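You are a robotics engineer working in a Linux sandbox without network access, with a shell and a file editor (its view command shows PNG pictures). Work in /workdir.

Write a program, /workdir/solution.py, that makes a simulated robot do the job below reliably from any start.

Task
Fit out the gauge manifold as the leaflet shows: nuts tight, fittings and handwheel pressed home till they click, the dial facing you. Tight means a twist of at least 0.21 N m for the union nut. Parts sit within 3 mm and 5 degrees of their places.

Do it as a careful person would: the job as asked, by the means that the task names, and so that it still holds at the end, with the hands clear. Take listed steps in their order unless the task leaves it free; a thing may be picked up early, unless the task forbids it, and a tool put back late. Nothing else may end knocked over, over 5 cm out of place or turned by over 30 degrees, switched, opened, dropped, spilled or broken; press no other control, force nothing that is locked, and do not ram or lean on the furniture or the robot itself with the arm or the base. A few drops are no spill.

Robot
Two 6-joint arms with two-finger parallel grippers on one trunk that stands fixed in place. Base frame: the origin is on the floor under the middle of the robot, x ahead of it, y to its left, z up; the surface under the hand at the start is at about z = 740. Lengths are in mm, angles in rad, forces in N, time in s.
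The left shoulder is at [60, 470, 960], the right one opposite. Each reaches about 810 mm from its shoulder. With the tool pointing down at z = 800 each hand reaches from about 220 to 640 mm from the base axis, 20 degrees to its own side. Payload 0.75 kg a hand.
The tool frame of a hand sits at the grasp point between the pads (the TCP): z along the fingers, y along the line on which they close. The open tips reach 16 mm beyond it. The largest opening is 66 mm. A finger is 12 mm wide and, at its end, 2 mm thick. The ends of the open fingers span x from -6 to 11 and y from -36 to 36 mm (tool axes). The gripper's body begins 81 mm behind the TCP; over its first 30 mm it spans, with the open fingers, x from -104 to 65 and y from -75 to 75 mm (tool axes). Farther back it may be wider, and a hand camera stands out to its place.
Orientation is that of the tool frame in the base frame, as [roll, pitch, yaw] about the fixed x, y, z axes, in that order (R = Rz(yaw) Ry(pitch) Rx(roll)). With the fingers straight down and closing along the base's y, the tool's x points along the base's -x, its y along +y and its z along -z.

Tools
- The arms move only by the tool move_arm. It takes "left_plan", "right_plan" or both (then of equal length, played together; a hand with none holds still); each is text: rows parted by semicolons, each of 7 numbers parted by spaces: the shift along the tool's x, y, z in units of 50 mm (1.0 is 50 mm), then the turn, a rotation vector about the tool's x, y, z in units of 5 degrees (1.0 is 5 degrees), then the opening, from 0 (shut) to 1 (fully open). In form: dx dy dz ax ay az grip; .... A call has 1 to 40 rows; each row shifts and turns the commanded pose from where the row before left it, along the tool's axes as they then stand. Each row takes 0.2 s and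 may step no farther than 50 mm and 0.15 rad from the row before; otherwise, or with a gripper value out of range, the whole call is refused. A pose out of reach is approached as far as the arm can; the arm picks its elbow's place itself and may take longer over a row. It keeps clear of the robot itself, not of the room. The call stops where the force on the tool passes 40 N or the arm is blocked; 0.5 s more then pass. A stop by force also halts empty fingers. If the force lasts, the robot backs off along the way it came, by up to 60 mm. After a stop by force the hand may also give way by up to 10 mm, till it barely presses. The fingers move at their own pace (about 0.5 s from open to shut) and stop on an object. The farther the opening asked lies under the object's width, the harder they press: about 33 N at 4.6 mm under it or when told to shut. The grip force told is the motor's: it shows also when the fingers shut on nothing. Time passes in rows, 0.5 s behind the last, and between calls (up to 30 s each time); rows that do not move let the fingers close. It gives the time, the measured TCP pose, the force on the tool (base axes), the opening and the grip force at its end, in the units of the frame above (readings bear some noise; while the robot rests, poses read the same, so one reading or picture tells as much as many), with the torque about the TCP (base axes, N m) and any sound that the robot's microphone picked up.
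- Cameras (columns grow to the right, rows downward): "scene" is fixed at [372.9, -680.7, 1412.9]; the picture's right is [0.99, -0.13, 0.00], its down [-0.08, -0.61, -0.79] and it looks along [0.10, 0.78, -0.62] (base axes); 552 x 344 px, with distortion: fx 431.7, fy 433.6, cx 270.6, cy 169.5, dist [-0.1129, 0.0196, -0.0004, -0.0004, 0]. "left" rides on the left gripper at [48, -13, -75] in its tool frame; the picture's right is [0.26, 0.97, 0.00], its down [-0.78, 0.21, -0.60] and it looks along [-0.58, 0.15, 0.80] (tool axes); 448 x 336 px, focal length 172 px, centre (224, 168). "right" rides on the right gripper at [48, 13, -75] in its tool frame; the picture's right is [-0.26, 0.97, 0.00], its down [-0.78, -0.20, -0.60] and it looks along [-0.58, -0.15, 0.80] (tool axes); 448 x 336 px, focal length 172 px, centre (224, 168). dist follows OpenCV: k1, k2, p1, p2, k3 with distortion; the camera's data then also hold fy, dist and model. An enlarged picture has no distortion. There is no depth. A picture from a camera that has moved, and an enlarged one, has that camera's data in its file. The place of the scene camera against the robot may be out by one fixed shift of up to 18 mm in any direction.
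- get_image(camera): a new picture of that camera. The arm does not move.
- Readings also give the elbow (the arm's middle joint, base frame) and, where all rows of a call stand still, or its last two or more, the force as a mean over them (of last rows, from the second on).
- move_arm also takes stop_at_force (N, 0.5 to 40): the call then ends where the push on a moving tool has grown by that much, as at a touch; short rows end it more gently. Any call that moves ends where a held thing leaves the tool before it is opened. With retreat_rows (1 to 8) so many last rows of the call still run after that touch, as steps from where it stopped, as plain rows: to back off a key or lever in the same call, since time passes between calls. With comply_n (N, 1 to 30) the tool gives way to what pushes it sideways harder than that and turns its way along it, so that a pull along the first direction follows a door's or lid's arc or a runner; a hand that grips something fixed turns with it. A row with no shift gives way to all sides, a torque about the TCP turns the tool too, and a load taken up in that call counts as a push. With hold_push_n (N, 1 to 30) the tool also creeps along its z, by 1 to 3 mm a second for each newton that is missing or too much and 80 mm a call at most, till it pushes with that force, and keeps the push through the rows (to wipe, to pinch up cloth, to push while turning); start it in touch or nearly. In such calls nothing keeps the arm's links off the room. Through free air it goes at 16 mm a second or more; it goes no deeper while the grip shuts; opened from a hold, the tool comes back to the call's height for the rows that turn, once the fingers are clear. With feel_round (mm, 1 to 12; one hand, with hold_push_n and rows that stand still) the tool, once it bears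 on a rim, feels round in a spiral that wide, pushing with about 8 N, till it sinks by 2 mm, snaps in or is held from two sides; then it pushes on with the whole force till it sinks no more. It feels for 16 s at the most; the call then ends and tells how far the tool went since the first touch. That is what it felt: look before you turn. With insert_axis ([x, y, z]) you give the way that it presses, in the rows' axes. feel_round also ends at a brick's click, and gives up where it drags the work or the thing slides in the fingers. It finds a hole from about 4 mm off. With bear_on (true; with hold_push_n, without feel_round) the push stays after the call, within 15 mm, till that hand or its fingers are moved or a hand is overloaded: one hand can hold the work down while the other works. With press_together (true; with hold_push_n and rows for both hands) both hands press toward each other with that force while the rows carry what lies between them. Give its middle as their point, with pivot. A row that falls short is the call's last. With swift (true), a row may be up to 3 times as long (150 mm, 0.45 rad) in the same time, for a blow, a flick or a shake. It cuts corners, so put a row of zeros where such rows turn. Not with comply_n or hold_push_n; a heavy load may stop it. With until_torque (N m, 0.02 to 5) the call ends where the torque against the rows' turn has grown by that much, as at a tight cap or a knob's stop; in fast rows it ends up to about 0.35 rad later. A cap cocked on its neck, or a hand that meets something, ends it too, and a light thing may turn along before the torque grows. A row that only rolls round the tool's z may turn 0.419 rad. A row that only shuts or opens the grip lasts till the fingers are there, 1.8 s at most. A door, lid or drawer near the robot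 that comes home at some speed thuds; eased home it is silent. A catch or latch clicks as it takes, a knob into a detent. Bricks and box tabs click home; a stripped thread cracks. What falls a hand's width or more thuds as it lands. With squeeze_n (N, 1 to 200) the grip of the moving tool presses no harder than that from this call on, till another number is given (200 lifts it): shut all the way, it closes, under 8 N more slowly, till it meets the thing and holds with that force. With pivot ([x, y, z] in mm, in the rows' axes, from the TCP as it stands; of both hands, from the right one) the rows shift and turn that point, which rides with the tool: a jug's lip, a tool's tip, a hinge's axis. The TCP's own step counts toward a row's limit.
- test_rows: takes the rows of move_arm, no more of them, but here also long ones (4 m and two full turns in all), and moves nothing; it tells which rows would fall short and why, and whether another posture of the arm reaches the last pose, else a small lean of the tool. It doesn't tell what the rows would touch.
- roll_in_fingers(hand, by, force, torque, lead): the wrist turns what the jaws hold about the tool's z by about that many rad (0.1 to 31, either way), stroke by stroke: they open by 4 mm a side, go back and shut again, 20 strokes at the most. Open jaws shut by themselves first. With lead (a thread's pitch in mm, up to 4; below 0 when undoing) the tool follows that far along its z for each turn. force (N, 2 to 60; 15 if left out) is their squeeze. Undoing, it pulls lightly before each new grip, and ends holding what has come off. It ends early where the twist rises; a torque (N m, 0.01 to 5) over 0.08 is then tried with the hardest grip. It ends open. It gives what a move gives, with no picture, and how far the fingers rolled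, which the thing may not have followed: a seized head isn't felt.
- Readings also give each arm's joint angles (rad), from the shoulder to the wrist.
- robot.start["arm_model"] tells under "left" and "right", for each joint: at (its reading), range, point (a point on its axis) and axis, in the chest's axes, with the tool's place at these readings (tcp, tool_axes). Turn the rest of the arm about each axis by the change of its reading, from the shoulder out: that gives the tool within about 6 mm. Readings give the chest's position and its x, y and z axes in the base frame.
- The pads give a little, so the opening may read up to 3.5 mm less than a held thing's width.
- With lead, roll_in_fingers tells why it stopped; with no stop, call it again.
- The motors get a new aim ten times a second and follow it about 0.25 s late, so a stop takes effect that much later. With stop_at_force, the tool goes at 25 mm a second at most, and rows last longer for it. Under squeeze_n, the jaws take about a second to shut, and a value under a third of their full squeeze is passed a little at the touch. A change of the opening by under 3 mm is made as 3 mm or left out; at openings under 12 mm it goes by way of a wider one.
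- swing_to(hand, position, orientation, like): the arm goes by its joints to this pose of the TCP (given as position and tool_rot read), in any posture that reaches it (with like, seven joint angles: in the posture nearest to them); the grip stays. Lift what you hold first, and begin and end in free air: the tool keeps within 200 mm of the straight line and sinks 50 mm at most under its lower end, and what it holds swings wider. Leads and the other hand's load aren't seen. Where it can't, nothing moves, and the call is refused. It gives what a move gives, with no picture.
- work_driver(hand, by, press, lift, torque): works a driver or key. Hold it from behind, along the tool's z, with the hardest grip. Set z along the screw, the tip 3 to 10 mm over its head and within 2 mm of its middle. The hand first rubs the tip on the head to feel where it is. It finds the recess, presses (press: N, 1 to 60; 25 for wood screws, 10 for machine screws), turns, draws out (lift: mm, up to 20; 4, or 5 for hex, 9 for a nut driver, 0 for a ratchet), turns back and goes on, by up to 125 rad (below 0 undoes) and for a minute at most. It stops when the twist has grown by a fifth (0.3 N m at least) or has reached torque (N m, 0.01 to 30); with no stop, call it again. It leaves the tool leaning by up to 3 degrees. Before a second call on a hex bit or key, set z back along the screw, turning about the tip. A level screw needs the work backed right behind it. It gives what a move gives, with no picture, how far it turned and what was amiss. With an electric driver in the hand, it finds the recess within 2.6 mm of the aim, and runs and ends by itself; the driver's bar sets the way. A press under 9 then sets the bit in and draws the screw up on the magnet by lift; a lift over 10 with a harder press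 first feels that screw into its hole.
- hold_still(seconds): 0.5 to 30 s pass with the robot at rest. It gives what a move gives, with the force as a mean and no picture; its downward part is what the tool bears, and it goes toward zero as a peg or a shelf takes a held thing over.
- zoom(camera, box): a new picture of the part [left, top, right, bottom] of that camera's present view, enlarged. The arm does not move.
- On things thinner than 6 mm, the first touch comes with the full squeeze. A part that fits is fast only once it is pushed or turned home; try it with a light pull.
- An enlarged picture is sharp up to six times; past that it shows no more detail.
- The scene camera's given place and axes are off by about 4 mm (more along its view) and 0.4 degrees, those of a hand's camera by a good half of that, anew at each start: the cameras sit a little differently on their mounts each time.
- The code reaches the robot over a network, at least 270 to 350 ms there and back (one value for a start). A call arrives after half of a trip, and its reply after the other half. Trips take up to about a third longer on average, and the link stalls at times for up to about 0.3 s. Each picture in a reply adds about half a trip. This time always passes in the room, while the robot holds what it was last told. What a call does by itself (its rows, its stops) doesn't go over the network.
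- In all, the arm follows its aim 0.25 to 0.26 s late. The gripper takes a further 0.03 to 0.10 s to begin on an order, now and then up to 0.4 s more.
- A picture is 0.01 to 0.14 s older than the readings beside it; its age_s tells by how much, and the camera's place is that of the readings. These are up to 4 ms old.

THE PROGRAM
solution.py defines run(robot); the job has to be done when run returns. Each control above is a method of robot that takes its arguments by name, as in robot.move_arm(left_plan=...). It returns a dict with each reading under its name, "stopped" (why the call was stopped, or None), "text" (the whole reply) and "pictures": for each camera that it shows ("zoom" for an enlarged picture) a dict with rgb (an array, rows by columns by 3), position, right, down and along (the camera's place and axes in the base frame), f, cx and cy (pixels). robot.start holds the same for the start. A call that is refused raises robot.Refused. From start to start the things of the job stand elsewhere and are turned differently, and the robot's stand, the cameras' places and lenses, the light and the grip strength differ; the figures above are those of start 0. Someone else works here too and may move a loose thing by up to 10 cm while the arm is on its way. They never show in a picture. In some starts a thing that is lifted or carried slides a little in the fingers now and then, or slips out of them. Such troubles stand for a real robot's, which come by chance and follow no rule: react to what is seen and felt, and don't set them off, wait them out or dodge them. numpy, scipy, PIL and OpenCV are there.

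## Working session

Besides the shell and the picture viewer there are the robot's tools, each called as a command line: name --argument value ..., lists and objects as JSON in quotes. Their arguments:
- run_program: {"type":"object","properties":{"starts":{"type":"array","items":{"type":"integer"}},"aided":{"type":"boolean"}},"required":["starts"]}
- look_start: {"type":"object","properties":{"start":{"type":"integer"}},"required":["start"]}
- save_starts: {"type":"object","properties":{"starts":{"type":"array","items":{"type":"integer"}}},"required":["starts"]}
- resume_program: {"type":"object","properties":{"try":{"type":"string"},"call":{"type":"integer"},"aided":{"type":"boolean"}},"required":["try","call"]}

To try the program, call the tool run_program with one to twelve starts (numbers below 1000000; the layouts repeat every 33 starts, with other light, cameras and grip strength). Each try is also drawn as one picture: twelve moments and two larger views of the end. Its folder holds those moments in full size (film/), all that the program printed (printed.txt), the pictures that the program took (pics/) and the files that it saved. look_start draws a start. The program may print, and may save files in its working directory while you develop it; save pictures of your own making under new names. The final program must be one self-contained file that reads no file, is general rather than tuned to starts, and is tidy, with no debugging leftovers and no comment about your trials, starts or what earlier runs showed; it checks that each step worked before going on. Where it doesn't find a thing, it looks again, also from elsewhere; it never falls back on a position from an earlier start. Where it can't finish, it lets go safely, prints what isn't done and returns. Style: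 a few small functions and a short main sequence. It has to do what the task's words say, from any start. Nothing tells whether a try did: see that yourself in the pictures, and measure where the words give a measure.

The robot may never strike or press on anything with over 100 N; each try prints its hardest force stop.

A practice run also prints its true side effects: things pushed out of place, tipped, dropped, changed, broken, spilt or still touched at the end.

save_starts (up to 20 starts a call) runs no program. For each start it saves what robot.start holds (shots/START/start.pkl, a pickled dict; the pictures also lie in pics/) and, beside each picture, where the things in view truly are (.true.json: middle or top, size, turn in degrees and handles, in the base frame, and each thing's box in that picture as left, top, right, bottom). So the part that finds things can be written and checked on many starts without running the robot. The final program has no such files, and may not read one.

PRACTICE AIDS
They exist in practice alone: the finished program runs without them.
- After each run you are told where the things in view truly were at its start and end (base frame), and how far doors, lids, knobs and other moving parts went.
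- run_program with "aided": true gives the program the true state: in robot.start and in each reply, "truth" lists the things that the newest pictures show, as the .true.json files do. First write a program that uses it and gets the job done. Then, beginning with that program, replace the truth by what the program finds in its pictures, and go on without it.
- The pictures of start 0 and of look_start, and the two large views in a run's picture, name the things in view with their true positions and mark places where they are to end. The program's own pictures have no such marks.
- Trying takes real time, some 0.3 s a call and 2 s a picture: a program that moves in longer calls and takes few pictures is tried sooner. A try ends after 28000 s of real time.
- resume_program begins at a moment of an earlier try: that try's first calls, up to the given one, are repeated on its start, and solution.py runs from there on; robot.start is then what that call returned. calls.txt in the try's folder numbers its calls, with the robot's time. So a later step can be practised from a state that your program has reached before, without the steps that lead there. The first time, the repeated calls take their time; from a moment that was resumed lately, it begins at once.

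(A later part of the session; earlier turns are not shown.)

```bash
cd /workdir/dev; cat src/10_geometry.py src/20_vision.py
```

```text
"""Fit out the gauge manifold: ferrules, union nuts, fittings, handwheel.

All places are in the manifold's frame (mm): the origin is on the bench under
the bar, x runs across it away from the robot, y along it and z up.  Each arm
calibrates itself in that frame from its own camera's pictures of the manifold.
"""
from dataclasses import dataclass
from functools import cache

import cv2
import numpy as np
from scipy.ndimage import gaussian_filter1d
from scipy.spatial.transform import Rotation

UP = np.array([0.0, 0.0, 1.0])
BENCH_Z = 740.0

# The manifold and its rack.
PORTS = {"dial": 120.0, "sensor": 54.0, "vent": -12.0, "hose": -78.0}
PORT_TOP, VALVE_Y, STEM_TOP = 56.0, -140.0, 62.0
FEET_Y = (87.0, -111.0)
RACK_X = 110.0
SLOTS = {"vent": -110.0, "dial": -40.0, "hose": 30.0, "sensor": 100.0}

# Each part as slices from its foot up: from, to, half sizes in x and y, radius.
SHAPES = {
    "ferrule": [(0, 12, 0, 0, 8)],
    "nut": [(0, 18.5, 0, 0, 16)],
    "handwheel": [(0, 24, 0, 0, 18)],
    "hose": [(0, 38, 0, 0, 6), (38, 51, 0, 0, 9), (51, 78, 0, 0, 7)],
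    "vent": [(0, 38, 0, 0, 6), (38, 70, 0, 0, 12.5)],
    "sensor": [(0, 38, 0, 0, 6), (38, 88, 0, 0, 15), (88, 96, 0, 0, 6)],
    "dial": [(0, 47, 0, 0, 7), (47, 96, 11, 17, 0), (54, 89, 11, 24.5, 0)],
}

# The arms.
UPPER_ARM, FOREARM, HAND, ELBOW_BEND = 305.87, 300.0, 199.8, 0.196
SHOULDERS = {"left": np.array([60.0, 470.0, 960.0]), "right": np.array([60.0, -470.0, 960.0])}
FULL_OPENING = 66.0
PAD_X, TIP_Z = 3.15, 16.0


class Failed(Exception):
    """A step could not be done."""


# ---------------------------------------------------------------- geometry

def vec(*values):
    return np.array(values, float)


def unit(v):
    return v / np.linalg.norm(v, axis=-1, keepdims=True)


def rot_z(a):
    c, s = np.cos(a), np.sin(a)
    return np.array([[c, -s, 0], [s, c, 0], [0, 0, 1]])


def rot_y(a):
    c, s = np.cos(a), np.sin(a)
    return np.array([[c, 0, s], [0, 1, 0], [-s, 0, c]])


def turn(rotvec):
    return Rotation.from_rotvec(rotvec).as_matrix()


def rotvec(R):
    return Rotation.from_matrix(R).as_rotvec()


def attitude(yaw, tilt):
    """Tool axes: fingers down, leaning `tilt` degrees toward the heading `yaw`."""
    return rot_z(np.radians(yaw)) @ rot_y(np.pi - np.radians(tilt))


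@dataclass
class Pose:
    p: np.ndarray
    R: np.ndarray

    def __matmul__(self, other):
        if isinstance(other, Pose):
            return Pose(self.p + self.R @ other.p, self.R @ other.R)
        return self.p + np.asarray(other, float) @ self.R.T

    def inv(self):
        return Pose(-self.R.T @ self.p, self.R.T)

    def shifted(self, by):
        return Pose(self.p + by, self.R)

    def nudged(self, step):
        """Shifted by step[:3] and turned about its own origin by step[3:]."""
        return Pose(self.p + step[:3], turn(step[3:]) @ self.R)

    def minus(self, other):
        return np.r_[self.p - other.p, rotvec(self.R @ other.R.T)]

    def swung(self, centre, angle):
        """Turned about the upright line through `centre`."""
        Q = rot_z(angle)
        return Pose(centre + Q @ (self.p - centre), Q @ self.R)


def upright(p, yaw=0.0):
    return Pose(np.array(p, float), rot_z(yaw))


def links(q):
    """Joint points, joint axes and tool pose, measured from the shoulder."""
    waist = rot_z(q[0])
    fore = waist @ rot_y(q[1] + q[2])
    rolled = fore @ rot_z(q[3])
    R = rolled @ rot_y(q[4]) @ rot_z(q[5])
    elbow = UPPER_ARM * (waist @ rot_y(q[1] + ELBOW_BEND))[:, 2]
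    wrist = elbow + FOREARM * fore[:, 2]
    points = np.array([0 * UP, 0 * UP, elbow, wrist, wrist, wrist])
    axes = np.array([UP, waist[:, 1], waist[:, 1], fore[:, 2], rolled[:, 1], R[:, 2]])
    return points, axes, Pose(wrist + HAND * R[:, 2], R)


def forward(q):
    return links(q)[2]


def inverse(pose):
    """Joint angles for a tool pose measured from the shoulder."""
    w = pose.p - HAND * pose.R[:, 2]
    bend = np.arccos(np.clip((w @ w - UPPER_ARM ** 2 - FOREARM ** 2) / (2 * UPPER_ARM * FOREARM), -1, 1))
    lean = np.arctan2(np.hypot(w[0], w[1]), w[2]) - np.arctan2(
        FOREARM * np.sin(bend), UPPER_ARM + FOREARM * np.cos(bend))
    waist = np.arctan2(w[1], w[0])
    W = (rot_z(waist) @ rot_y(lean + bend)).T @ pose.R
    return vec(waist, lean - ELBOW_BEND, bend + ELBOW_BEND, np.arctan2(W[1, 2], W[0, 2]),
               np.arccos(np.clip(W[2, 2], -1, 1)), np.arctan2(W[2, 1], -W[2, 0]))


def jacobian(q, point):
    """How a point riding on the tool shifts, and the tool turns, with each joint."""
    points, axes, _ = links(q)
    return np.vstack([np.cross(axes, point - points).T, axes.T])


def solid(x, y, z0, z1, half_x=0.0, half_y=0.0, radius=0.0):
    """An upright box, cylinder or rounded box."""
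    return vec(x, y, z0, z1, half_x, half_y, radius)


def distances(points, solids):
    """Signed distance from each point to each solid."""
    s, p = np.asarray(solids), points[..., None, :]
    d = np.abs(p[..., :2] - s[:, :2]) - s[:, 4:6]
    side = np.linalg.norm(np.maximum(d, 0), axis=-1) + np.minimum(d.max(-1), 0) - s[:, 6]
    level = np.maximum(s[:, 2] - p[..., 2], p[..., 2] - s[:, 3])
    outside = np.hypot(np.maximum(side, 0), np.maximum(level, 0))
    return outside + np.minimum(np.maximum(side, level), 0)


def clearance(points, solids, enough=30.0):
    """The least distance between points and solids, as far as it is less than enough."""
    middle = points.mean(0)
    near = distances(middle, solids) < np.linalg.norm(points - middle, axis=1).max() + enough
    return distances(points, np.asarray(solids)[near]).min(initial=enough)


def hidden(eye, points, solids):
    """Which points have a solid's bounding box between them and the eye."""
    s = np.asarray(solids)
    half = s[:, 4:6] + 0.9 * s[:, 6:] - 0.5
    low, high = np.c_[s[:, :2] - half, s[:, 2] + 0.5], np.c_[s[:, :2] + half, s[:, 3] - 0.5]
    start, way = points[:, None], (eye - points)[:, None] + 1e-9
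    a, b = (low - start) / way, (high - start) / way
    enter, leave = np.minimum(a, b).max(-1), np.maximum(a, b).min(-1)
    return ((enter < leave) & (leave > 0) & (enter < 1)).any(1)


def fixture_solids():
    solids = [solid(0, -4.7, 10, 38, 18.5, 164), solid(0, 172, 10, 38, 15, 14),
              solid(0, VALVE_Y, 38, 50, radius=13), solid(0, VALVE_Y, 50, STEM_TOP, radius=4),
              solid(RACK_X, -5, 0, 25, 15, 130), solid(RACK_X, -5, 0, 6.5, 15, 148)]
    solids += [solid(0, y, 0, 10.5, 39, 10.5) for y in FEET_Y]
    solids += [solid(x, y, 10, 13.7, radius=5.8) for x in (-31, 31) for y in FEET_Y]
    return solids + [solid(0, y, 38, PORT_TOP, radius=12.5) for y in PORTS.values()]


@dataclass(eq=False)
class Part:
    """A part, with its frame at the middle of its foot and z along its axis."""
    kind: str
    pose: Pose
    fitted: bool = False

    @property
    def foot(self):
        return self.pose.p

    @property
    def standing(self):
        return self.pose.R[2, 2] > 0.95

    def solids(self):
        x, y, z = self.foot
        if self.standing:
            return [solid(x, y, z + z0, z + z1, *size) for z0, z1, *size in SHAPES[self.kind]]
        return [solid(x, y, 0, z, radius=1.5) for x, y, z in self.pose @ hull_points(self.kind) if z > 4]


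def ring(z, radius, count):
    a = np.arange(count) * 2 * np.pi / count
    return np.c_[radius * np.cos(a), radius * np.sin(a), np.full(count, z)]


@cache
def hull_points(kind):
    return np.concatenate([ring(z, radius, 10) if radius else lattice([-half_x, half_x], [-half_y, 0, half_y], [z])
                           for z0, z1, half_x, half_y, radius in SHAPES[kind] for z in np.linspace(z0, z1, 3)])


def finger_corners(width, side):
    """Cross-sections (level, corner, xyz) of one finger in the tool frame."""
    levels = [(TIP_Z, -1.7, 8.0, 0.0, 2.4), (-32, -20, 18.5, 4.7, 23), (-48, -29, 30, 6, 26), (-72, -20, 21, 6, 27)]
    return np.array([[(x, side * (width / 2 + y), z) for x, y in ((x0, y0), (x1, y0), (x1, y1), (x0, y1))]
                     for z, x0, x1, y0, y1 in levels])


def lattice(xs, ys, zs):
    return np.stack(np.meshgrid(xs, ys, zs), -1).reshape(-1, 3).astype(float)


@cache
def hand_points(width, side):
    """Points on the fingers, and on the gripper's body and camera, in the tool frame."""
    fingers = []
    for corners in (finger_corners(width, 1), finger_corners(width, -1)):
        rings = np.concatenate([np.linspace(a, b, count)[:-1] for a, b, count in zip(corners, corners[1:], (10, 4, 4))])
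        fingers.append(np.linspace(rings, np.roll(rings, 1, 1), 4)[:-1].reshape(-1, 3))
    across, camera = np.linspace(-75, 75, 13), -side * vec(2, 13, 24)
    body = [lattice([-18, 0, 18], across, [-75]), lattice([-26, 26], across, [-97]),
            lattice(np.linspace(-102, -38, 6), np.linspace(-24, 24, 5), [-94]),
            lattice([55], camera, [-71]), lattice([43, 67], camera, [-83]),
            lattice([25], [-25, 0, 25], np.arange(-112, -215, -12))]
    return np.concatenate(fingers), np.concatenate(body)


# ---------------------------------------------------------------- pictures

class Picture:
    """A pinhole picture, the pose of its camera and the pixels that the hand covers."""

    def __init__(self, data, pose=None):
        self.rgb = data["rgb"].astype(np.float32)
        self.f, self.centre = data["f"], vec(data["cx"], data["cy"]) - 0.5
        self.size = vec(*self.rgb.shape[1::-1])
        axes = turn(rotvec(np.column_stack([data["right"], data["down"], data["along"]])))
        self.pose = pose or Pose(np.array(data["position"], float), axes)
        self.covered = np.zeros(self.rgb.shape[:2], np.uint8)
        grey = self.rgb.mean(2)
        self.grey = grey / np.clip(np.percentile(grey, 75), 60, None)
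        red, green, blue = cv2.split(np.log(cv2.GaussianBlur(self.rgb, (0, 0), 0.7) + 15))
        self.colour = cv2.merge([0.3 * (red + green + blue), red - green, green - blue])

    def pixels(self, local):
        return self.centre + self.f * local[..., :2] / np.maximum(local[..., 2:], 1.0)

    def project(self, points):
        return self.pixels(self.pose.inv() @ points)

    def on_level(self, uv, z):
        """Where the ray through a pixel meets the height z."""
        ray = self.pose.R @ np.r_[(uv - self.centre) / self.f, 1.0]
        return self.pose.p + ray * (z - self.pose.p[2]) / min(ray[2], -1e-6)

    def cover(self, points):
        hull = cv2.convexHull(self.project(points).clip(-1e4, 1e4).astype(np.int32))
        cv2.fillConvexPoly(self.covered, hull, 1)
        cv2.polylines(self.covered, [hull], True, 1, 7)

    def shows(self, uv):
        inside = ((uv > 3) & (uv < self.size - 4)).all(-1)
        u, v = np.moveaxis(np.round(uv).clip(0, self.size - 1).astype(int), -1, 0)
        return inside & (self.covered[v, u] == 0)


# An edge model is an array (sample, 3, xyz) of point, tangent and way to the brighter side.

def line(a, b, bright, count):
    a, b = vec(*a), vec(*b)
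    points = a + (np.arange(count)[:, None] + 0.5) / count * (b - a)
    return np.stack(np.broadcast_arrays(points, unit(b - a), vec(*bright)), 1)


def circle(centre, radius, bright_outside, count=24):
    a = np.arange(count) * 2 * np.pi / count
    out = np.c_[np.cos(a), np.sin(a), 0 * a]
    return np.stack([vec(*centre) + radius * out, np.cross(UP, out), out if bright_outside else -out], 1)


def hexagon(centre, radius):
    corners = [centre + radius * vec(np.sin(a), np.cos(a), 0) for a in np.arange(7) * np.pi / 3]
    return np.concatenate([line(a, b, unit(centre - (a + b) / 2), 2) for a, b in zip(corners, corners[1:])])


def outline(a, b, out, z0, z1, eye, bright_outside, count):
    """The outline of an upright face from a to b: its foot if it faces the eye, else its top."""
    out = vec(*out, 0)
    z = z0 if (eye[:2] - a) @ out[:2] > 0 else z1
    return line((*a, z), (*b, z), out if bright_outside else -out, count)


def fixture_edges(eye):
    edges = [hexagon(vec(x, y, 13.7), 5.8) for x in (-31, 31) for y in FEET_Y]
    edges += [hexagon(vec(RACK_X + 0.7, y, 6.7), 5.9) for y in (-144.8, 135.2)]
    for y in PORTS.values():
        edges += [circle((0, y, PORT_TOP), 8.77, True), circle((0, y, PORT_TOP), 11.73, False)]
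    edges.append(outline((-15, -168.5), (15, -168.5), (0, -1), 9.6, 38.1, eye, False, 5))
    for s in (-1, 1):
        edges.append(outline((18.5 * s, -165), (18.5 * s, 155), (s, 0), 9.6, 38.1, eye, False, 30))
        x = RACK_X + 0.7 + 14.9 * s
        edges.append(outline((x, -130), (x, 120), (s, 0), 0, 25, eye, True, 24))
        for y in FEET_Y:
            edges.append(outline((39.2 * s, y - 8), (39.2 * s, y + 8), (s, 0), 0, 10.6, eye, True, 5))
            edges += [outline((22 * s, y + 10.5 * t), (38 * s, y + 10.5 * t), (0, t), 0, 10.6, eye, True, 5)
                      for t in (-1, 1)]
    return np.concatenate(edges)


def finger_edges(width):
    edges = []
    for s in (-1, 1):
        y = s * width / 2
        outer, back = vec(8.0, y + 2.4 * s, TIP_Z), vec(0.206, 0.425 * s, -1)
        inner, flank = vec(-1.7, y, TIP_Z), vec(-0.35, 0.096 * s, -1)
        edges += [line(outer + back, outer + 25 * back, (0, s, 1), 14),
                  line((7.0, y, TIP_Z), (-0.7, y, TIP_Z), (0, -s, 0), 10),
                  line(inner + flank, inner + 40 * flank, (0, -s, 0), 14)]
    return np.concatenate(edges)


def project_edges(pic, edges, in_camera):
    """Pixels of the samples and their normals toward the brighter side."""
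    points = edges[:, 0]
    uv = pic.pixels(in_camera @ points)
    along = pic.pixels(in_camera @ (points + 0.1 * edges[:, 1])) - uv
    bright = pic.pixels(in_camera @ (points + 0.1 * edges[:, 2])) - uv
    normal = unit(np.c_[-along[:, 1], along[:, 0]] + 1e-12)
    return uv, normal * np.sign((normal * bright).sum(1))[:, None]


def find_steps(image, uv, normal, reach):
    """Offset along each normal of the best step (dark to bright, or any change of colour), and its strength."""
    t = np.arange(-reach - 2, reach + 2.01, 0.5)
    at = (uv[:, None] + t[:, None] * normal[:, None]).astype(np.float32)
    profile = cv2.remap(image, at, None, cv2.INTER_LINEAR, borderMode=cv2.BORDER_REPLICATE)
    slope = 2 * gaussian_filter1d(profile, 1.6, axis=1, order=1, mode="nearest")
    if image.ndim == 3:
        slope = np.linalg.norm(slope, axis=2)
    peak = (slope >= np.roll(slope, 1, 1)) & (slope >= np.roll(slope, -1, 1)) & (np.abs(t) <= reach)
    merit = np.where(peak, slope * np.exp(-0.5 * (t / reach) ** 2), 0)
    i, k = np.arange(len(uv)), merit.argmax(1).clip(1, len(t) - 2)
    before, top, after = slope[i, k - 1], slope[i, k], slope[i, k + 1]
    offset = t[k] + 0.25 * (before - after) / np.minimum(before - 2 * top + after, -1e-6)
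    return offset, np.where(merit[i, k] > 0, top, 0)


@dataclass
class Fit:
    pose: Pose
    information: np.ndarray
    found: int
    share: float


def align(pic, model, prior, spread, reach, start=None, thing=None):
    """Refine a pose until the model's edges lie on the picture's.

    model(pose) gives pairs of image and edges.  The pose is that of the edges'
    frame, or, where `thing` gives that frame, the pose of the camera.
    `spread` is the covariance of `prior`, `reach` the first search range in pixels.
    """
    pose, stiffness = start or prior, np.linalg.inv(spread)
    finest = 1.5 * np.sqrt(pic.f / 172)
    in_camera = (lambda x: x.inv() @ thing) if thing else (lambda x: pic.pose.inv() @ x)
    steps = np.diag([1e-2] * 3 + [1e-4] * 3)
    for reach in np.geomspace(max(reach, 1.5 * finest), finest, 5):
        points, normals, targets, weights = [], [], [], []
        for image, edges in model(pose):
            uv, normal = project_edges(pic, edges, in_camera(pose))
            seen = pic.shows(uv)
            if not seen.any():
                return Fit(pose, np.zeros((6, 6)), 0, 0.0)
            offset, strength = find_steps(image, uv[seen], normal[seen], reach)
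            points.append(edges[seen, 0])
            normals.append(normal[seen])
            targets.append(uv[seen] + offset[:, None] * normal[seen])
            weights.append(np.clip(strength / 0.05, 0, 1) * (strength > 0.012))
        points, normals, targets, weights = map(np.concatenate, (points, normals, targets, weights))

        def misfit(x):
            return ((pic.pixels(in_camera(x) @ points) - targets) * normals).sum(1)

        for _ in range(3):
            r = misfit(pose)
            J = np.array([(misfit(pose.nudged(d)) - r) / d.sum() for d in steps]).T
            w = weights ** 2 / (1 + (4 * r / reach) ** 2) / (0.4 * reach) ** 2
            information = J.T @ (w[:, None] * J)
            pose = pose.nudged(-np.linalg.solve(information + stiffness,
                                                J.T @ (w * r) + stiffness @ pose.minus(prior)))
    good = (weights > 0.25) & (np.abs(misfit(pose)) < 0.5 * finest)
    return Fit(pose, information, int(good.sum()), good.sum() / max(len(good), 1))


def spread_of(shift, degrees):
    return np.diag(np.r_[np.broadcast_to(shift, 3), np.radians(np.broadcast_to(degrees, 3))] ** 2.0)


def edge_field(image, blur, floor):
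    """Gradient directions of the image, fading out where it is flat."""
    smooth = cv2.GaussianBlur(image, (0, 0), blur)
    gradient = np.dstack([cv2.Sobel(smooth, cv2.CV_32F, 1, 0), cv2.Sobel(smooth, cv2.CV_32F, 0, 1)]) / 8
    return gradient / (np.linalg.norm(gradient, axis=2, keepdims=True) + floor)


def coarse_turns(pic, edges, degrees):
    """The few turns of the camera, within so many degrees, that best lay the edges on the picture."""
    field = edge_field(pic.grey, 1.6 * pic.f / 172, 0.012) * (pic.covered == 0)[..., None]
    _, normal = project_edges(pic, edges, pic.pose.inv())
    across, about = np.arange(-degrees, degrees + 0.1, 0.8), np.arange(-degrees, degrees + 0.1, 2.0) * 0.7
    turns = np.radians(np.stack(np.meshgrid(across, across, about), -1).reshape(-1, 3))
    local = pic.pose.inv() @ edges[:, 0]
    score = []
    for chunk in np.array_split(turns, len(turns) // 500 + 1):
        uv = pic.pixels(local @ turn(chunk))
        u, v = np.moveaxis(np.round(uv).clip(0, pic.size - 1).astype(int), -1, 0)
        score.append((field[v, u] * normal).sum((1, 2)))
    score, best = np.concatenate(score), []
    for _ in range(4):
        best.append(turns[score.argmax()])
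        score[np.linalg.norm((turns - best[-1]) * [1, 1, 0.5], axis=1) < np.radians(2)] = -np.inf
    return [Pose(pic.pose.p, pic.pose.R @ turn(t)) for t in best]


def locate_camera(pic, solids, spread):
    """Fit the camera's pose to the manifold in its picture; None if the manifold is not made out."""
    def model(pose):
        edges = fixture_edges(pose.p)
        return [(pic.grey, edges[~hidden(pose.p, edges[:, 0], solids)])]

    distance = np.linalg.norm(pic.pose.p - vec(0, np.clip(pic.pose.p[1], -150, 150), 40))
    doubt = np.sqrt(np.diag(spread)[3:].max()) + np.sqrt(np.diag(spread)[:3].max()) / distance
    if doubt > np.radians(1.2):
        starts, reach = coarse_turns(pic, model(pic.pose)[0][1], min(13, 3 * np.degrees(doubt))), 0.035
    else:
        starts, reach = [pic.pose], 2.5 * doubt
    fit = max((align(pic, model, pic.pose, spread, reach * pic.f, start, upright([0, 0, 0])) for start in starts),
              key=lambda fit: fit.found * fit.share)
    return fit if fit.found >= (100 if len(starts) > 1 else 30) and fit.share > 0.55 else None


def colour_blobs(pic, channel):
    """Middles of the largest patches in which one colour channel clearly leads."""
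    rgb = cv2.GaussianBlur(pic.rgb, (0, 0), 1)
    lead = (rgb[..., channel] + 10) / (np.delete(rgb, channel, 2).max(2) + 10)
    mask = (lead > (1.7, 1.25, 1.45)[channel]) & (pic.covered == 0)
    _, _, stats, middles = cv2.connectedComponentsWithStats(mask.astype(np.uint8))
    order = 1 + np.argsort(-stats[1:, cv2.CC_STAT_AREA])[:12]
    return [(middles[i], stats[i, cv2.CC_STAT_AREA]) for i in order]


def guess_manifold(pic):
    """Rough pose of the manifold in the base frame, from the red vent and the blue sensor in the rack."""
    def candidates(channel, height, face):
        for uv, area in colour_blobs(pic, channel):
            place = pic.on_level(uv, BENCH_Z + height)
            size = area * ((pic.pose.inv() @ place)[2] / pic.f) ** 2 / face
            if 0.25 < size < 2.5:
                yield place, abs(np.log(size))

    span, guesses = SLOTS["sensor"] - SLOTS["vent"], []
    for vent, vent_doubt in candidates(0, 68, 600):
        for sensor, sensor_doubt in candidates(2, 70, 1400):
            way = sensor - vent
            stretch, heading = np.hypot(*way[:2]) / span, np.arctan2(-way[0], way[1])
            if 0.8 < stretch < 1.25 and abs(heading) < 0.8:
                middle = vec(*(vent + sensor)[:2] / 2, BENCH_Z)
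                origin = middle - rot_z(heading) @ vec(RACK_X, SLOTS["vent"] + span / 2, 0)
                guesses.append((vent_doubt + sensor_doubt + 8 * abs(stretch - 1), Pose(origin, rot_z(heading))))
    return min(guesses, key=lambda guess: guess[0])[1] if guesses else None
```

```bash
cd /workdir/dev; cat src/25_parts.py src/30_arm.py
```

```text
# ---------------------------------------------------------------- seeing the parts

# Each part as a body of revolution: heights over its foot and radii; then the rings on its end faces.
STEM = [(0.5, 5.8), (39.8, 5.8)]
PROFILES = {
    "ferrule": ([(0, 8), (12, 8)], [(0, 6.1), (12, 6.1)]),
    "nut": ([(0, 16), (18.5, 16)], [(0, 12.3), (18.5, 7.5)]),
    "handwheel": ([(0, 8), (14, 8), (14, 16), (24, 16)], []),
    "hose": (STEM + [(39.8, 8.85), (52, 8.85), (55.3, 6.85), (63.4, 5.1), (63.4, 6.85), (71.4, 5.1), (71.4, 6.85),
                     (78.2, 4.7)], [(78.2, 3.7)]),
    "vent": (STEM + [(39.8, 10.9), (56.3, 10.9), (56.3, 12.45), (69.4, 12.35)], []),
    "sensor": (STEM + [(39.8, 14), (49.4, 14), (49.4, 14.95), (84.8, 14.95), (87.9, 13), (87.9, 5.9), (95.8, 5.9)], []),
    "dial": (STEM, []),
}
DIAL_CASE = Pose(vec(-10.7, 0, 71.3), rot_y(np.pi / 2)), [(0, 22.5), (2, 24.6), (21, 24.6)], []


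def bodies(kind):
    return [(upright([0, 0, 0]), *PROFILES[kind])] + [DIAL_CASE] * (kind == "dial")


def body_edges(profile, rings, eye):
    """Rings and outlines of a body of revolution, with the eye in its frame."""
    edges = [circle((0, 0, z), r, True, int(14 + 2 * r)) for z, r in profile + rings]
    for (z0, r0), (z1, r1) in zip(profile, profile[1:]):
        if z1 - z0 > 5:
            level = (r0 + (r1 - r0) * (eye[2] - z0) / (z1 - z0)) / (np.hypot(*eye[:2]) + 1e-6)
            for side in (-1, 1) * int(abs(level) < 1):
                out = rot_z(np.arctan2(eye[1], eye[0]) + side * np.arccos(level))[:, 0]
                edges.append(line(r0 * out + z0 * UP, r1 * out + z1 * UP, out, int((z1 - z0) / 2.5)))
    return np.concatenate(edges)


def part_edges(kind, eye):
    """The edges of a part that an eye at this place in its frame can see."""
    edges = []
    for frame, profile, rings in bodies(kind):
        local = body_edges(profile, rings, frame.inv() @ eye) @ frame.R.T
        local[:, 0] += frame.p
        edges.append(local)
    edges = np.concatenate(edges)
    rays = edges[:, :1] + np.r_[0.1, 0.7, np.arange(2, 80, 2)][:, None] * unit(eye - edges[:, :1])
    for frame, profile, _ in bodies(kind):
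        local = frame.inv() @ rays
        inside = np.hypot(local[..., 0], local[..., 1]) < np.interp(local[..., 2], *np.transpose(profile), 0, 0) - 0.1
        edges, rays = edges[~inside.any(1)], rays[~inside.any(1)]
    return edges


def orientation_field(colour, blur):
    """Twice the direction of the colour's gradient, as a complex number that fades where it is flat."""
    gradient = cv2.Sobel(colour, cv2.CV_32F, 1, 0) / 8 + 1j * cv2.Sobel(colour, cv2.CV_32F, 0, 1) / 8
    doubled, power = (gradient ** 2).sum(2), (np.abs(gradient) ** 2).sum(2)
    real, imaginary, power = cv2.split(cv2.GaussianBlur(np.dstack([doubled.real, doubled.imag, power]), (0, 0), blur))
    return (real + 1j * imaginary) / (power + 0.03 ** 2)


DRAWS = np.random.default_rng(0).normal(size=(3000, 6)) * np.linspace(0, 1, 3000)[:, None] ** 0.25 * 1.4


def locate_part(pic, kind, prior, spread, solids=None):
    """Fit a part's pose to the picture, searching as widely as the spread of the prior allows."""
    def model(pose):
        edges = part_edges(kind, pose.inv() @ pic.pose.p)
        if solids is not None:
            edges = edges[~hidden(pic.pose.p, pose @ edges[:, 0], solids)]
        return [(pic.colour, edges)]

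    edges, scale = model(prior)[0][1], pic.f / np.linalg.norm(prior.p - pic.pose.p)
    _, normal = project_edges(pic, edges, pic.pose.inv() @ prior)
    blur = max(1.0, 0.5 * scale)
    field = orientation_field(pic.colour, blur)
    steps = DRAWS @ np.linalg.cholesky(spread).T
    points = prior.p + steps[:, None, :3] + edges[:, 0] @ (turn(steps[:, 3:]) @ prior.R).transpose(0, 2, 1)
    uv = pic.project(points)
    u, v = np.moveaxis(np.round(uv).clip(0, pic.size - 1).astype(int), -1, 0)
    score = ((field[v, u] * (normal @ [1, -1j]) ** 2).real * pic.shows(uv)).sum(1) - 0.5 * (DRAWS ** 2).sum(1)
    fits = []
    for _ in range(3):
        best = score.argmax()
        fits.append(align(pic, model, prior, spread, 2.5 * blur, prior.nudged(steps[best])))
        score[np.abs(uv - uv[best]).max((1, 2), initial=0) < 4 * blur] = -np.inf
    return max(fits, key=lambda fit: fit.found * fit.share)


def spread_about(point, pose, shift, degrees):
    """The spread of a pose that may shift, and turn about a point in its frame."""
    lever = np.eye(6)
    lever[:3, 3:] = np.cross(np.eye(3), -pose.R @ point).T
    return lever @ spread_of(shift, degrees) @ lever.T


# ---------------------------------------------------------------- the arms

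READING_NOISE = spread_of(0.35, 0.08)
ENCODER_STEP = 2 * np.pi / 4096
JOINT_PLAY = np.radians([0.1, 1.15, 0.25, 0.1, 0.1, 0.17])
JOINT_STIFFNESS = 1000 * vec(43, 265, 227, 10.4, 37, 10.4)
JOINT_SAG = np.radians([0.0, 0.8, -0.1, 0.0, 0.25, 0.0])


class Arm:
    """One arm with its calibration, its camera and what is known of its joints' friction.

    The calibration holds the shoulder's place (3), the joints' zero errors (6)
    and the error of the camera's mount (6).
    """

    def __init__(self, robot, name):
        self.robot, self.name = robot, name
        self.side = 1 if name == "left" else -1
        self.take(robot.start)
        self.aim, self.unloaded, self.opening = self.q, self.q, FULL_OPENING
        self.sag, self.play, self.sense = JOINT_SAG.copy(), JOINT_PLAY.copy(), np.zeros(6)
        self.mount = self.read.inv() @ Picture(robot.start["pictures"][name]).pose
        self.mount_spread = spread_of(2.5, 0.3)
        self.place_in(upright([0, 0, 0]))
        self.held = self.grasp = None

    def take(self, reply):
        self.reply = reply
        self.read = Pose(vec(*reply[self.name + "_position"]),
                         Rotation.from_euler("xyz", reply[self.name + "_tool_rot"]).as_matrix())
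        coarse = np.delete(reply[self.name + "_joint angles"], 2) * [-self.side, 1, 1, -self.side, 1, -self.side]
        tool = forward(coarse)
        J = jacobian(coarse, tool.p)
        miss = self.read.shifted(-SHOULDERS[self.name]).minus(tool)
        self.q = coarse + ENCODER_STEP ** 2 / 12 * J.T @ np.linalg.solve(
            ENCODER_STEP ** 2 / 12 * J @ J.T + spread_of(0.25, 0.05), miss)
        self.width = reply[self.name + "_grip_width"]
        return reply

    # Calibration.

    def place_in(self, manifold):
        """Begin the calibration anew from a rough pose of the manifold in the base frame."""
        self.sightings = []
        self.first = np.r_[manifold.inv() @ SHOULDERS[self.name], -rotvec(manifold.R)[2], np.zeros(11)]
        self.calibration = self.first.copy()
        self.first_spread = np.diag(np.r_[18, 18, 5, np.radians([2.5, 1, 1, 3, 2, 3]), np.zeros(6)] ** 2)
        self.first_spread[9:, 9:] = self.mount_spread
        self.spread = self.first_spread

    @property
    def shoulder(self):
        return self.calibration[:3]

    @property
    def eye(self):
        """The camera's pose in the tool frame."""
        return self.mount.nudged(self.calibration[9:])

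    def tool_at(self, q):
        return forward(q + self.calibration[3:9]).shifted(self.shoulder)

    @property
    def pose(self):
        return self.tool_at(self.q)

    def joints_for(self, pose):
        return inverse(pose.shifted(-self.shoulder)) - self.calibration[3:9]

    def camera_at(self, q):
        """The camera's pose and its derivative by the calibration."""
        tool = self.tool_at(q)
        camera = tool @ self.eye
        joints = jacobian(q + self.calibration[3:9], camera.p - self.shoulder)
        return camera, np.hstack([np.eye(6)[:, :3], joints, np.kron(np.eye(2), tool.R)])

    def learn(self, fit):
        """Add a sighting of the manifold and solve the calibration again."""
        weight = np.linalg.solve(np.eye(6) + fit.information @ READING_NOISE, fit.information)
        self.sightings.append((self.q, fit.pose, weight))
        stiffness = np.linalg.inv(self.first_spread)
        for _ in range(3 if len(self.sightings) < 6 else 1):
            normal, pull = stiffness.copy(), stiffness @ (self.first - self.calibration)
            for q, seen, weight in self.sightings:
                camera, J = self.camera_at(q)
                miss = seen.minus(camera)
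                trust = 1.0 if len(self.sightings) < 6 else 1 / (1 + miss @ weight @ miss / 30)
                normal += trust * J.T @ weight @ J
                pull += trust * J.T @ weight @ miss
            self.spread = np.linalg.inv(normal)
            self.calibration = self.calibration + self.spread @ pull

    def measure_mount(self):
        """Find the camera's place on the hand from the open fingertips in its picture."""
        reply = self.robot.zoom(camera=self.name, box=[144, 92, 304, 212])
        pic = Picture(reply["pictures"]["zoom"], self.mount)
        edges, tool = finger_edges(self.width), upright([0, 0, 0])
        dark = np.minimum(pic.rgb.mean(2), 70) / 130
        rough = align(pic, lambda _: [(dark, edges)], self.mount, self.mount_spread, 30, thing=tool)
        fit = align(pic, lambda _: [(pic.grey, edges)], self.mount, self.mount_spread, 5, rough.pose, tool)
        if fit.share < 0.75:
            return False
        self.mount = fit.pose
        self.mount_spread = np.linalg.inv(fit.information + np.linalg.inv(self.mount_spread)) + spread_of(0.15, 0.02)
        return True

    # Pictures.

    def picture(self, around=None, radius=0.0):
        """The whole view, or an enlarged one of a ball of that radius round a place."""
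        camera = self.pose @ self.eye
        if around is None:
            data = self.robot.get_image(camera=self.name)["pictures"][self.name]
        else:
            view = self.robot.start["pictures"][self.name]
            local, size = camera.inv() @ around, vec(*view["rgb"].shape[1::-1])
            half = size / size[1] * np.clip(view["f"] * radius / local[2], size[1] / 12, size[1] / 2.1)
            middle = np.clip(vec(view["cx"], view["cy"]) + view["f"] * local[:2] / local[2], half, size - half)
            box = [int(v) for v in np.r_[middle - half, middle + half]]
            data = self.robot.zoom(camera=self.name, box=box)["pictures"]["zoom"]
        pic = Picture(data, camera)
        for side in (-1, 1):
            corners = self.pose @ finger_corners(self.width, side)
            pic.cover(corners[:2].reshape(-1, 3))
            pic.cover(corners[1:].reshape(-1, 3))
        return pic

    def sight(self, pic, solids):
        """Correct the picture's pose and the calibration by the manifold, if that is in view."""
        _, J = self.camera_at(self.q)
        fit = locate_camera(pic, solids, J @ self.spread @ J.T + READING_NOISE)
        if fit:
            self.learn(fit)
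            pic.pose = fit.pose
        return fit

    # Motion.

    def rows_through(self, aims):
        """Rows that lead the commanded pose through these joint angles."""
        rows = []
        for aim in aims:
            start, end = forward(self.aim), forward(aim)
            step = end.minus(start)
            count = int(max(np.linalg.norm(step[:3]) / 48, np.linalg.norm(step[3:]) / 0.145)) + 1
            for k in range(count):
                R = start.nudged(step * k / count).R
                rows.append(np.r_[R.T @ step[:3] / 50, np.degrees(R.T @ step[3:]) / 5] / count)
            self.aim = aim
        return rows

    def play_rows(self, rows, **options):
        for at in range(0, len(rows), 40):
            plan = "; ".join(" ".join(f"{v:.5f}" for v in (*row, self.opening / FULL_OPENING))
                             for row in rows[at:at + 40])
            if self.take(self.robot.move_arm(**{self.name + "_plan": plan}, **options))["stopped"]:
                self.aim = self.unloaded = self.q
                break
        return self.reply

    def drive(self, path, push=None, **options):
        """Lead the joints along a path, aiming beyond it by their friction and sag.

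        With `push`, the tool is in touch with something and presses down with that force.
        """
        aims, last, moved = [], self.q, False
        for q in path:
            moves = np.abs(q - last) > np.radians(0.015)
            sense = np.where(moves, np.sign(q - last), self.sense * 0.3)
            self.unloaded = np.where(moves, q - self.sag, self.unloaded - self.sense * self.play) + sense * self.play
            aims.append(self.unloaded - (push or 0) * jacobian(q, forward(q).p)[2] / JOINT_STIFFNESS)
            self.sense, last, moved = sense, q, moves
        reply = self.play_rows(self.rows_through(aims) + [np.zeros(6)], **options)
        if push is None and not reply["stopped"]:
            self.sag = (self.sag + 0.5 * moved * (self.q - last)).clip(JOINT_SAG - 0.04, JOINT_SAG + 0.04)
        return reply

    def step_to(self, goal, point, level):
        """Joint angles that bring a point of the tool to its place in the goal pose, or just over it if `level`.

        The waist and the wrist's pitch make the fine corrections, as they have the least friction.
        """
        miss = goal @ point - self.pose @ point
        J = jacobian(self.q + self.calibration[3:9], self.pose @ point - self.shoulder)[:3]
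        step = self.joints_for(goal.shifted(-UP * miss[2] * level)) - self.q
        step *= np.abs(step) > np.radians([np.inf, np.inf, 1.2, 0.5, np.inf, 0.7])
        fine = [0, 4] if level else [0, 4, 1]
        step[fine] = np.linalg.solve(J[:len(fine), fine], (miss - J @ step)[:len(fine)])
        return self.q + step

    def settle(self, goal, point, tolerance):
        """Bring a point of the tool exactly over its place in the goal pose; tell how far off it is."""
        for _ in range(10):
            miss = goal @ point - self.pose @ point
            if np.hypot(*miss[:2]) < tolerance and miss[2] > -1.2:
                break
            self.drive([self.step_to(goal, point, level=miss[2] > -1.2)])
        return goal @ point - self.pose @ point

    def press(self, goal, point, force, sink=1.0):
        """Push a point of the tool a step down (or pull it up) the line over its place in the goal pose.

        Tells its height over that place.
        """
        height = (self.pose @ point - goal @ point)[2]
        self.drive([self.step_to(goal.shifted(UP * (height - sink)), point, level=False)], push=force)
        return (self.pose @ point - goal @ point)[2]

    def lower(self, goal, point, tolerance=0.4):
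        """Come down to a pose in stages, keeping a point of the tool over its place."""
        while (height := (self.pose @ point - goal @ point)[2]) > 6 and not self.reply["stopped"]:
            self.go(goal.shifted(UP * max(3, height - 14)), step=5)
        return self.settle(goal, point, tolerance)

    def ease(self):
        """Stop pushing."""
        self.drive([self.q], push=0)

    @property
    def twist(self):
        """The torque with which the wrist turns a thing clockwise about the vertical."""
        return vec(*self.reply[self.name + "_ft_torque"]) @ self.read.R[:, 2] / self.read.R[2, 2]

    def straight(self, goal, step=30.0, start=None):
        """Joint angles along the straight line to a pose."""
        start = start or self.pose
        way = goal.minus(start)
        count = int(max(np.linalg.norm(way[:3]) / step, np.linalg.norm(way[3:]) / 0.11)) + 1
        return [self.joints_for(start.nudged(way * k / count)) for k in range(1, count + 1)]

    def go(self, goal, step=30.0, **options):
        return self.drive(self.straight(goal, step), **options)

    def swing(self, goal):
        """Go by the joints, in free air."""
        way = self.joints_for(goal) - self.q
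        count = int(np.abs(way / [0.06, 0.06, 0.09, 0.12, 0.12, 0.12]).max()) + 1
        return self.drive([self.q + way * k / count for k in range(1, count + 1)])

    def swing_exactly(self, goal):
        """Swing to a pose given outright, so that the commanded pose is known from here on."""
        q = self.joints_for(goal)
        tool = forward(q).shifted(SHOULDERS[self.name])
        self.take(self.robot.swing_to(hand=self.name, position=tool.p.tolist(),
                                      orientation=Rotation.from_matrix(tool.R).as_euler("xyz").tolist()))
        self.aim = self.unloaded = self.q if self.reply["stopped"] else q

    def grip(self, opening, **options):
        self.opening = float(np.clip(opening, 0, FULL_OPENING))
        return self.play_rows([np.zeros(6)] * 2, **options)

    def stretch(self, pose):
        """Distance from the shoulder to the wrist."""
        return np.linalg.norm(pose.p - HAND * pose.R[:, 2] - self.shoulder)

    def within_reach(self, pose, limit=595.0):
        """The pose, drawn in toward the shoulder if it lies too far out."""
        w = pose.p - HAND * pose.R[:, 2] - self.shoulder
        excess = np.hypot(*w[:2]) - np.sqrt(limit ** 2 - w[2] ** 2)
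        return pose.shifted(-max(excess, 0) * unit(w * [1, 1, 0]))

    def heading_to(self, place):
        return np.degrees(np.arctan2(*(place - self.shoulder)[1::-1]))
```

```bash
cd /workdir/dev; cat src/40_cell.py src/45_plan.py src/50_moves.py
```

```text
# ---------------------------------------------------------------- the cell

def undistorted(data):
    lens = np.array([[data["f"], 0, data["cx"]], [0, data.get("fy", data["f"]), data["cy"]], [0, 0, 1]])
    square = lens * [[1], [0], [1]] + [[0, 0, 0], [0, data["f"], data["cy"]], [0, 0, 0]]
    return dict(data, rgb=cv2.undistort(data["rgb"], lens, vec(*data.get("dist", [0] * 5)), None, square))


class Cell:
    """Both arms and all that is known of the things on the bench."""

    def __init__(self, robot):
        self.robot = robot
        self.arms = [Arm(robot, "left"), Arm(robot, "right")]
        self.parts = [Part(kind, upright([RACK_X, y, 4.0])) for kind, y in SLOTS.items()]
        self.active = None

    def solids(self, but=None):
        return fixture_solids() + [s for part in self.parts if part is not but for s in part.solids()]

    def obstacles(self, but=None):
        """All solids, with the bench and the leaning leaflet behind the farthest part."""
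        edge = max([232] + [part.foot[0] + 14 for part in self.parts])
        leaflet = [solid(edge + 100 + 0.45 * z, -60, z, 280, 100, 400) for z in range(0, 280, 25)]
        return np.array(self.solids(but) + leaflet + [solid(0, 0, -100, 0, 1000, 1000)])

    @staticmethod
    def parked(arm):
        waist = arm.calibration[3]
        return Pose(arm.shoulder + rot_z(waist) @ vec(200, -70 * arm.side, 20), attitude(np.degrees(waist), 0))

    def park(self, arm):
        arm.swing(self.parked(arm))

    def use(self, arm):
        """Make this the working arm, with the other one out of its way."""
        if self.active and self.active is not arm:
            self.rise(self.active)
            self.park(self.active)
        self.active = arm

    def rise(self, arm):
        pose = arm.pose
        if pose.p[2] < 200:
            arm.go(arm.within_reach(pose.shifted(UP * (200 - pose.p[2]))))

    def find_manifold(self):
        for arm in self.arms:
            arm.measure_mount()
            arm.place_in(upright([0, 0, 0]))
            self.park(arm)
            arm.swing_exactly(self.parked(arm))
        self.scene = Picture(undistorted(self.robot.get_image(camera="scene")["pictures"]["scene"]))
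        manifold = guess_manifold(self.scene)
        if not manifold:
            raise Failed("the manifold was not found")
        for arm in self.arms:
            arm.place_in(manifold)

    def view_of(self, arm, target, yaw, tilt, distance, ahead=0.3):
        """The tool pose whose camera has the target in view, clear of the fingers."""
        R = attitude(yaw, tilt)
        ray = R @ arm.eye.R @ unit(vec(0, -ahead, 1))
        return Pose(target - distance * ray - R @ arm.eye.p, R)

    def calibrate(self, arm):
        self.use(arm)
        target = vec(20, 20 * arm.side, 30)
        heading = arm.heading_to(target)
        for yaw, tilt, distance in ((0, 5, 300), (-35, 15, 260), (0, 35, 250), (35, 15, 240), (15, -5, 220)):
            view = self.view_of(arm, target, heading + yaw * arm.side, tilt, distance)
            view = view.shifted(UP * max(0, 150 - view.p[2]))
            arm.swing(arm.within_reach(view, 570))
            arm.sight(arm.picture(), self.solids())


# ---------------------------------------------------------------- planning

# Width of each part where it is gripped, and heights of the fingertips over its foot, the best first.
GRIPS = {"ferrule": (16, [6.5]), "nut": (32, [4, 8, 11]), "handwheel": (32, [8, 12, 16]), "hose": (18, [39, 43]),
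         "vent": (25, [54, 60]), "sensor": (30, [50, 62, 74]), "dial": (49, [71.5])}
FINGER_GAP = 4.5


def opening_for(kind):
    return GRIPS[kind][0] + 2 * FINGER_GAP


def side_hold(tilt, height, ahead=0.0):
    """The tool's pose in the frame of a round part, with the pads along the part's axis."""
    R, lean = attitude(0, tilt), np.sin(np.radians(tilt))
    return Pose(vec(ahead + 3.4 * lean, 0, height + 4.85 * lean) - R @ vec(PAD_X, 0, TIP_Z), R)


def rim_hold(yaw, tilt, height):
    """The tool's pose in the dial's frame, with the pads on the rim of its case."""
    x, y, z = attitude(yaw, tilt).T
    across = unit(np.cross(z, [1, 0, 0]))
    across *= np.sign(across @ y)
    R = np.column_stack([np.cross(across, z), across, z])
    return Pose(UP * height - R @ vec(PAD_X, 0, 7), R)


@cache
def holds(kind):
    """All ways to hold a kind of part, as cost and tool pose in its frame, the cheapest first."""
    heights = GRIPS[kind][1]
    if kind == "dial":
        ways = [(tilt + 0.03 * abs(yaw), rim_hold(yaw, tilt, heights[0]))
                for tilt in range(0, 70, 4) for yaw in range(-80, 81, 10)]
    else:
        ways = [(tilt + 6 * rank + 3 * abs(ahead), side_hold(tilt, height, ahead))
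                for tilt in range(0, 70, 4) for rank, height in enumerate(heights) for ahead in (0, -3, 3)]
    return sorted(ways, key=lambda way: way[0])


def strain(arm, pose):
    """A cost for the wrist's posture; infinite out of reach and near the wrist's limits."""
    if arm.stretch(pose) > 599:
        return np.inf
    q = arm.joints_for(pose)
    if not (0.25 < q[4] < 2.1 and abs(q[3]) < 1.5 and abs(q[5]) < 2.8):
        return np.inf
    return 2 * abs(q[3]) + 2 * abs(q[5]) + 0.3 * max(0, arm.stretch(pose) - 555)


def room_for(arm, pose, width, solids):
    """Clearance of the fingers, or of the rest of the arm beyond a margin if that is less."""
    fingers, body = hand_points(round(width), arm.side)
    joints = links(arm.joints_for(pose) + arm.calibration[3:9])[0] + arm.shoulder
    forearm = distances(np.linspace(joints[2], joints[3], 12), solids).min() - 35
    return min(clearance(pose @ fingers, solids), clearance(pose @ body, solids) - 3, forearm - 3)


def best_spin(arm, kind, frame, hold, solids, lift, limit):
    """The cheapest tool pose for this hold on a part in this frame, if it costs less than the limit."""
    spins = [0.0] if kind == "dial" else np.radians(np.arange(0, 360, 10))
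    poses = [frame @ upright([0, 0, 0], spin) @ hold for spin in spins]
    costs = [max(strain(arm, pose), strain(arm, pose.shifted(UP * lift))) for pose in poses]
    best = limit, None
    for k in np.argsort(costs):
        if costs[k] >= best[0]:
            break
        room = room_for(arm, poses[k], opening_for(kind), solids)
        cost = costs[k] + 2 * max(0, 3.5 - room) ** 2
        if room > -0.5 and cost < best[0]:
            best = cost, poses[k]
    return best


@dataclass
class Carry:
    cost: float
    arm: Arm = None
    pick: Pose = None
    place: Pose = None


def plan_carry(cell, part, seat, limit=200.0):
    """The cheapest way for one arm to take a part and put it on a seat."""
    solids, best = cell.obstacles(part), Carry(limit)
    lift = 30 if part.kind in PORTS else 15
    for base, hold in holds(part.kind):
        for arm in cell.arms:
            if base >= best.cost:
                return best
            first, pick = best_spin(arm, part.kind, part.pose, hold, solids, lift, best.cost - base)
            if pick:
                second, place = best_spin(arm, part.kind, seat, hold, solids, lift, best.cost - base - first)
                if place:
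                    best = Carry(base + first + second, arm, pick, place)
    return best


def plan_strokes(cell, nut):
    """The arm, its hold on the nut and the range of turns of that hold that screw the nut best."""
    solids, best = cell.obstacles(nut), (-np.inf, None)
    for arm in cell.arms:
        spins = np.radians(arm.heading_to(nut.foot) + np.arange(-85, 86, 5))
        for tilt in range(0, 48, 4):
            hold, run = side_hold(tilt, 4, -PAD_X * np.cos(np.radians(tilt)) ** 8), []
            for spin in spins:
                pose = upright(nut.foot, spin) @ hold
                free = strain(arm, pose) < 17 and room_for(arm, pose, opening_for("nut"), solids) > 2
                run = run + [spin] if free else []
                merit = min(5 * len(run), 175) - 2.5 * tilt
                if len(run) > 6 and merit > best[0]:
                    best = merit, (arm, hold, run[-1], run[0])
    if not best[1]:
        raise Failed("no arm can turn the nut")
    return best[1]


def path_room(arm, path, solids):
    """The least clearance along a path of joint angles."""
    room = np.inf
    for q in path:
        pose = arm.tool_at(q)
        room = min(room, room_for(arm, pose, max(arm.width, arm.opening), solids))
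        if arm.held:
            room = min(room, clearance(pose @ arm.grasp @ hull_points(arm.held.kind), solids))
    return room


def by_joints(start, end):
    count = int(np.abs((end - start) / [0.05, 0.05, 0.08, 0.1, 0.1, 0.12]).max()) + 1
    return list(np.linspace(start, end, count + 1)[1:])


def route(arm, goal, solids):
    """Joint angles that lead up, across and down to the goal, as low as leaves good room."""
    start, best = arm.pose, (-np.inf, None)
    for height in (0, 100, 130, 160, 190, 220, 250):
        over = [arm.within_reach(pose.shifted(UP * max(height - pose.p[2], rise)), 600)
                for pose, rise in ((start, 0), (goal, 12))]
        across = by_joints(arm.joints_for(over[0]), arm.joints_for(over[1]))
        up, down = arm.straight(over[0], 25), arm.straight(goal, 10, over[1])
        room = min(path_room(arm, across, solids) - 10, path_room(arm, up + down, solids) + 4)
        if room > best[0]:
            best = room, up + across + down
        if room > 6:
            break
    return best


# ---------------------------------------------------------------- handling

PAD = vec(PAD_X, 0, 11)
THREAD_PITCH, TIGHT = 1.5, 0.33

# Heights of a part's foot where it meets its seat, and where it is home.
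SEATS = {"ferrule": (56.0, 51.0), "nut": (57.0, 47.7), "handwheel": (62.0, 49.5), **dict.fromkeys(PORTS, (66.2, 38.0))}


def travel(cell, arm, goal):
    cell.use(arm)
    arm.drive(route(arm, goal, cell.obstacles(arm.held))[1])


def pick(cell, arm, part, pose):
    hold = part.pose.inv() @ pose
    arm.opening = opening_for(part.kind)
    travel(cell, arm, pose.shifted(UP * (part.foot[2] + SHAPES[part.kind][-1][1] + 8 - (pose @ PAD)[2]).clip(15, 30)))
    if not cell.look_at(arm, part):
        return False
    arm.lower(part.pose @ hold, PAD, 0.8)
    arm.grip(0)
    arm.held, arm.grasp = part, arm.pose.inv() @ part.pose
    arm.grasp.p[1] -= (arm.grasp @ (UP * (hold @ PAD)[2]))[1]
    if part.kind in PORTS:
        draw_out(arm)
    arm.go(arm.pose.shifted(UP * 15), step=8)
    return True


def draw_out(arm):
    start, pull = arm.pose, 0.0
    height = 0.0
    for _ in range(30):
        before, height = height, arm.press(start, arm.grasp.p, -pull, -3.0)
        pull += 1.5 if height - before < 1.5 else -1.0 if height - before > 4.5 else 0.0
        if height > 23:
            return
    raise Failed("stuck in the rack")


def bring(cell, arm, place, foot):
    """Hold the part just over a place; tell the tool's pose with the part's foot there."""
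    goal = Pose(foot - place.R @ arm.grasp.p, place.R)
    travel(cell, arm, goal.shifted(UP * 15))
    arm.sight(arm.picture(), cell.solids(arm.held))
    arm.lower(goal.shifted(UP * 2), arm.grasp.p, 0.5)
    return goal


def push_in(arm, goal, depth, most):
    """Press the held part down, harder as it sticks, till it is that deep or clicks; tell the depth."""
    force, height = 0.0, (arm.pose @ arm.grasp.p - goal @ arm.grasp.p)[2]
    for _ in range(80):
        before, height = height, arm.press(goal, arm.grasp.p, force, 1.0 if height > -3 else 2.0)
        if -height > depth or "snap" in arm.reply["text"] or force >= most:
            break
        if before - height < 0.5:
            force = min(most, force + max(1.0, force / 4))
    return -height


def release(arm):
    part = arm.held
    arm.ease()
    arm.grip(opening_for(part.kind))
    arm.held = None
    arm.go(arm.pose.shifted(UP * 15), step=8)


def screw(cell, nut):
    arm, hold, first, last = plan_strokes(cell, nut)
    turned = 0.0
    arm.opening = opening_for("nut")
    travel(cell, arm, (upright(nut.foot, first) @ hold).shifted(UP * 20))
    arm.sight(arm.picture(), cell.solids())
    while turned < 1500:
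        arm.lower(upright(nut.foot, first) @ hold, PAD, 1.0)
        arm.grip(0)
        start, angle, tight = arm.pose, 0.0, False
        while angle < np.degrees(first - last) - 3 and not tight:
            angle = min(angle + (3 if arm.twist > 0.19 else 14), np.degrees(first - last))
            pose = start.swung(nut.foot, -np.radians(angle)).shifted(-UP * THREAD_PITCH * angle / 360)
            arm.drive([arm.joints_for(pose)], push=3)
            tight = arm.twist > TIGHT
        turned += angle
        nut.foot[2] = max(SEATS["nut"][1], nut.foot[2] - THREAD_PITCH * angle / 360)
        arm.ease()
        arm.grip(opening_for("nut"))
        if tight:
            return
        spins = np.linspace(first - np.radians(angle), first, 2 + int(angle / 7))[1:]
        arm.drive([arm.joints_for(upright(nut.foot, spin) @ hold) for spin in spins])
    raise Failed("a nut did not come tight")


def free_spot(cell):
    """A clear place on the bench that both arms reach well."""
    spots = lattice(np.arange(-160, -79, 10), np.arange(-220, 180, 10), [0])
    room = distances(spots + 5 * UP, cell.solids()).min(1)
    far = np.max([np.linalg.norm((spots - arm.shoulder)[:, :2], axis=1) for arm in cell.arms], 0)
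    return upright(spots[np.argmin(far.clip(540) - 8 * room.clip(0, 50))])


def set_down(cell, part, carry, spot):
    if pick(cell, carry.arm, part, carry.pick):
        push_in(carry.arm, bring(cell, carry.arm, carry.place, spot.p), 2.5, 2)
        release(carry.arm)
        part.pose = spot


def fit(cell, kind, y):
    meet, home = SEATS[kind]
    seat = upright([0, y, home + (3 if kind == "ferrule" else 0)])
    for _ in range(6):
        spare = [part for part in cell.parts if part.kind == kind and not part.fitted]
        spot = free_spot(cell)
        limit = 200 if kind in PORTS else plan_carry(cell, Part(kind, spot), seat).cost + 25
        part, carry = min(((part, plan_carry(cell, part, seat, limit)) for part in spare), key=lambda way: way[1].cost)
        if not carry.arm:
            part, carry = min(((part, plan_carry(cell, part, spot)) for part in spare), key=lambda way: way[1].cost)
            if not carry.arm:
                raise Failed(f"no arm can get at the {kind}")
            set_down(cell, part, carry, spot)
        elif pick(cell, carry.arm, part, carry.pick):
            break
    arm = carry.arm
    goal = bring(cell, arm, carry.place, vec(0, y, meet))
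    depth = push_in(arm, goal, {"nut": 5.0, "ferrule": 4.0}.get(kind, 99), 6 if kind == "nut" else 30)
    release(arm)
    part.pose, part.fitted = upright([0, y, meet - depth]), True
    if kind == "nut":
        screw(cell, part)
```

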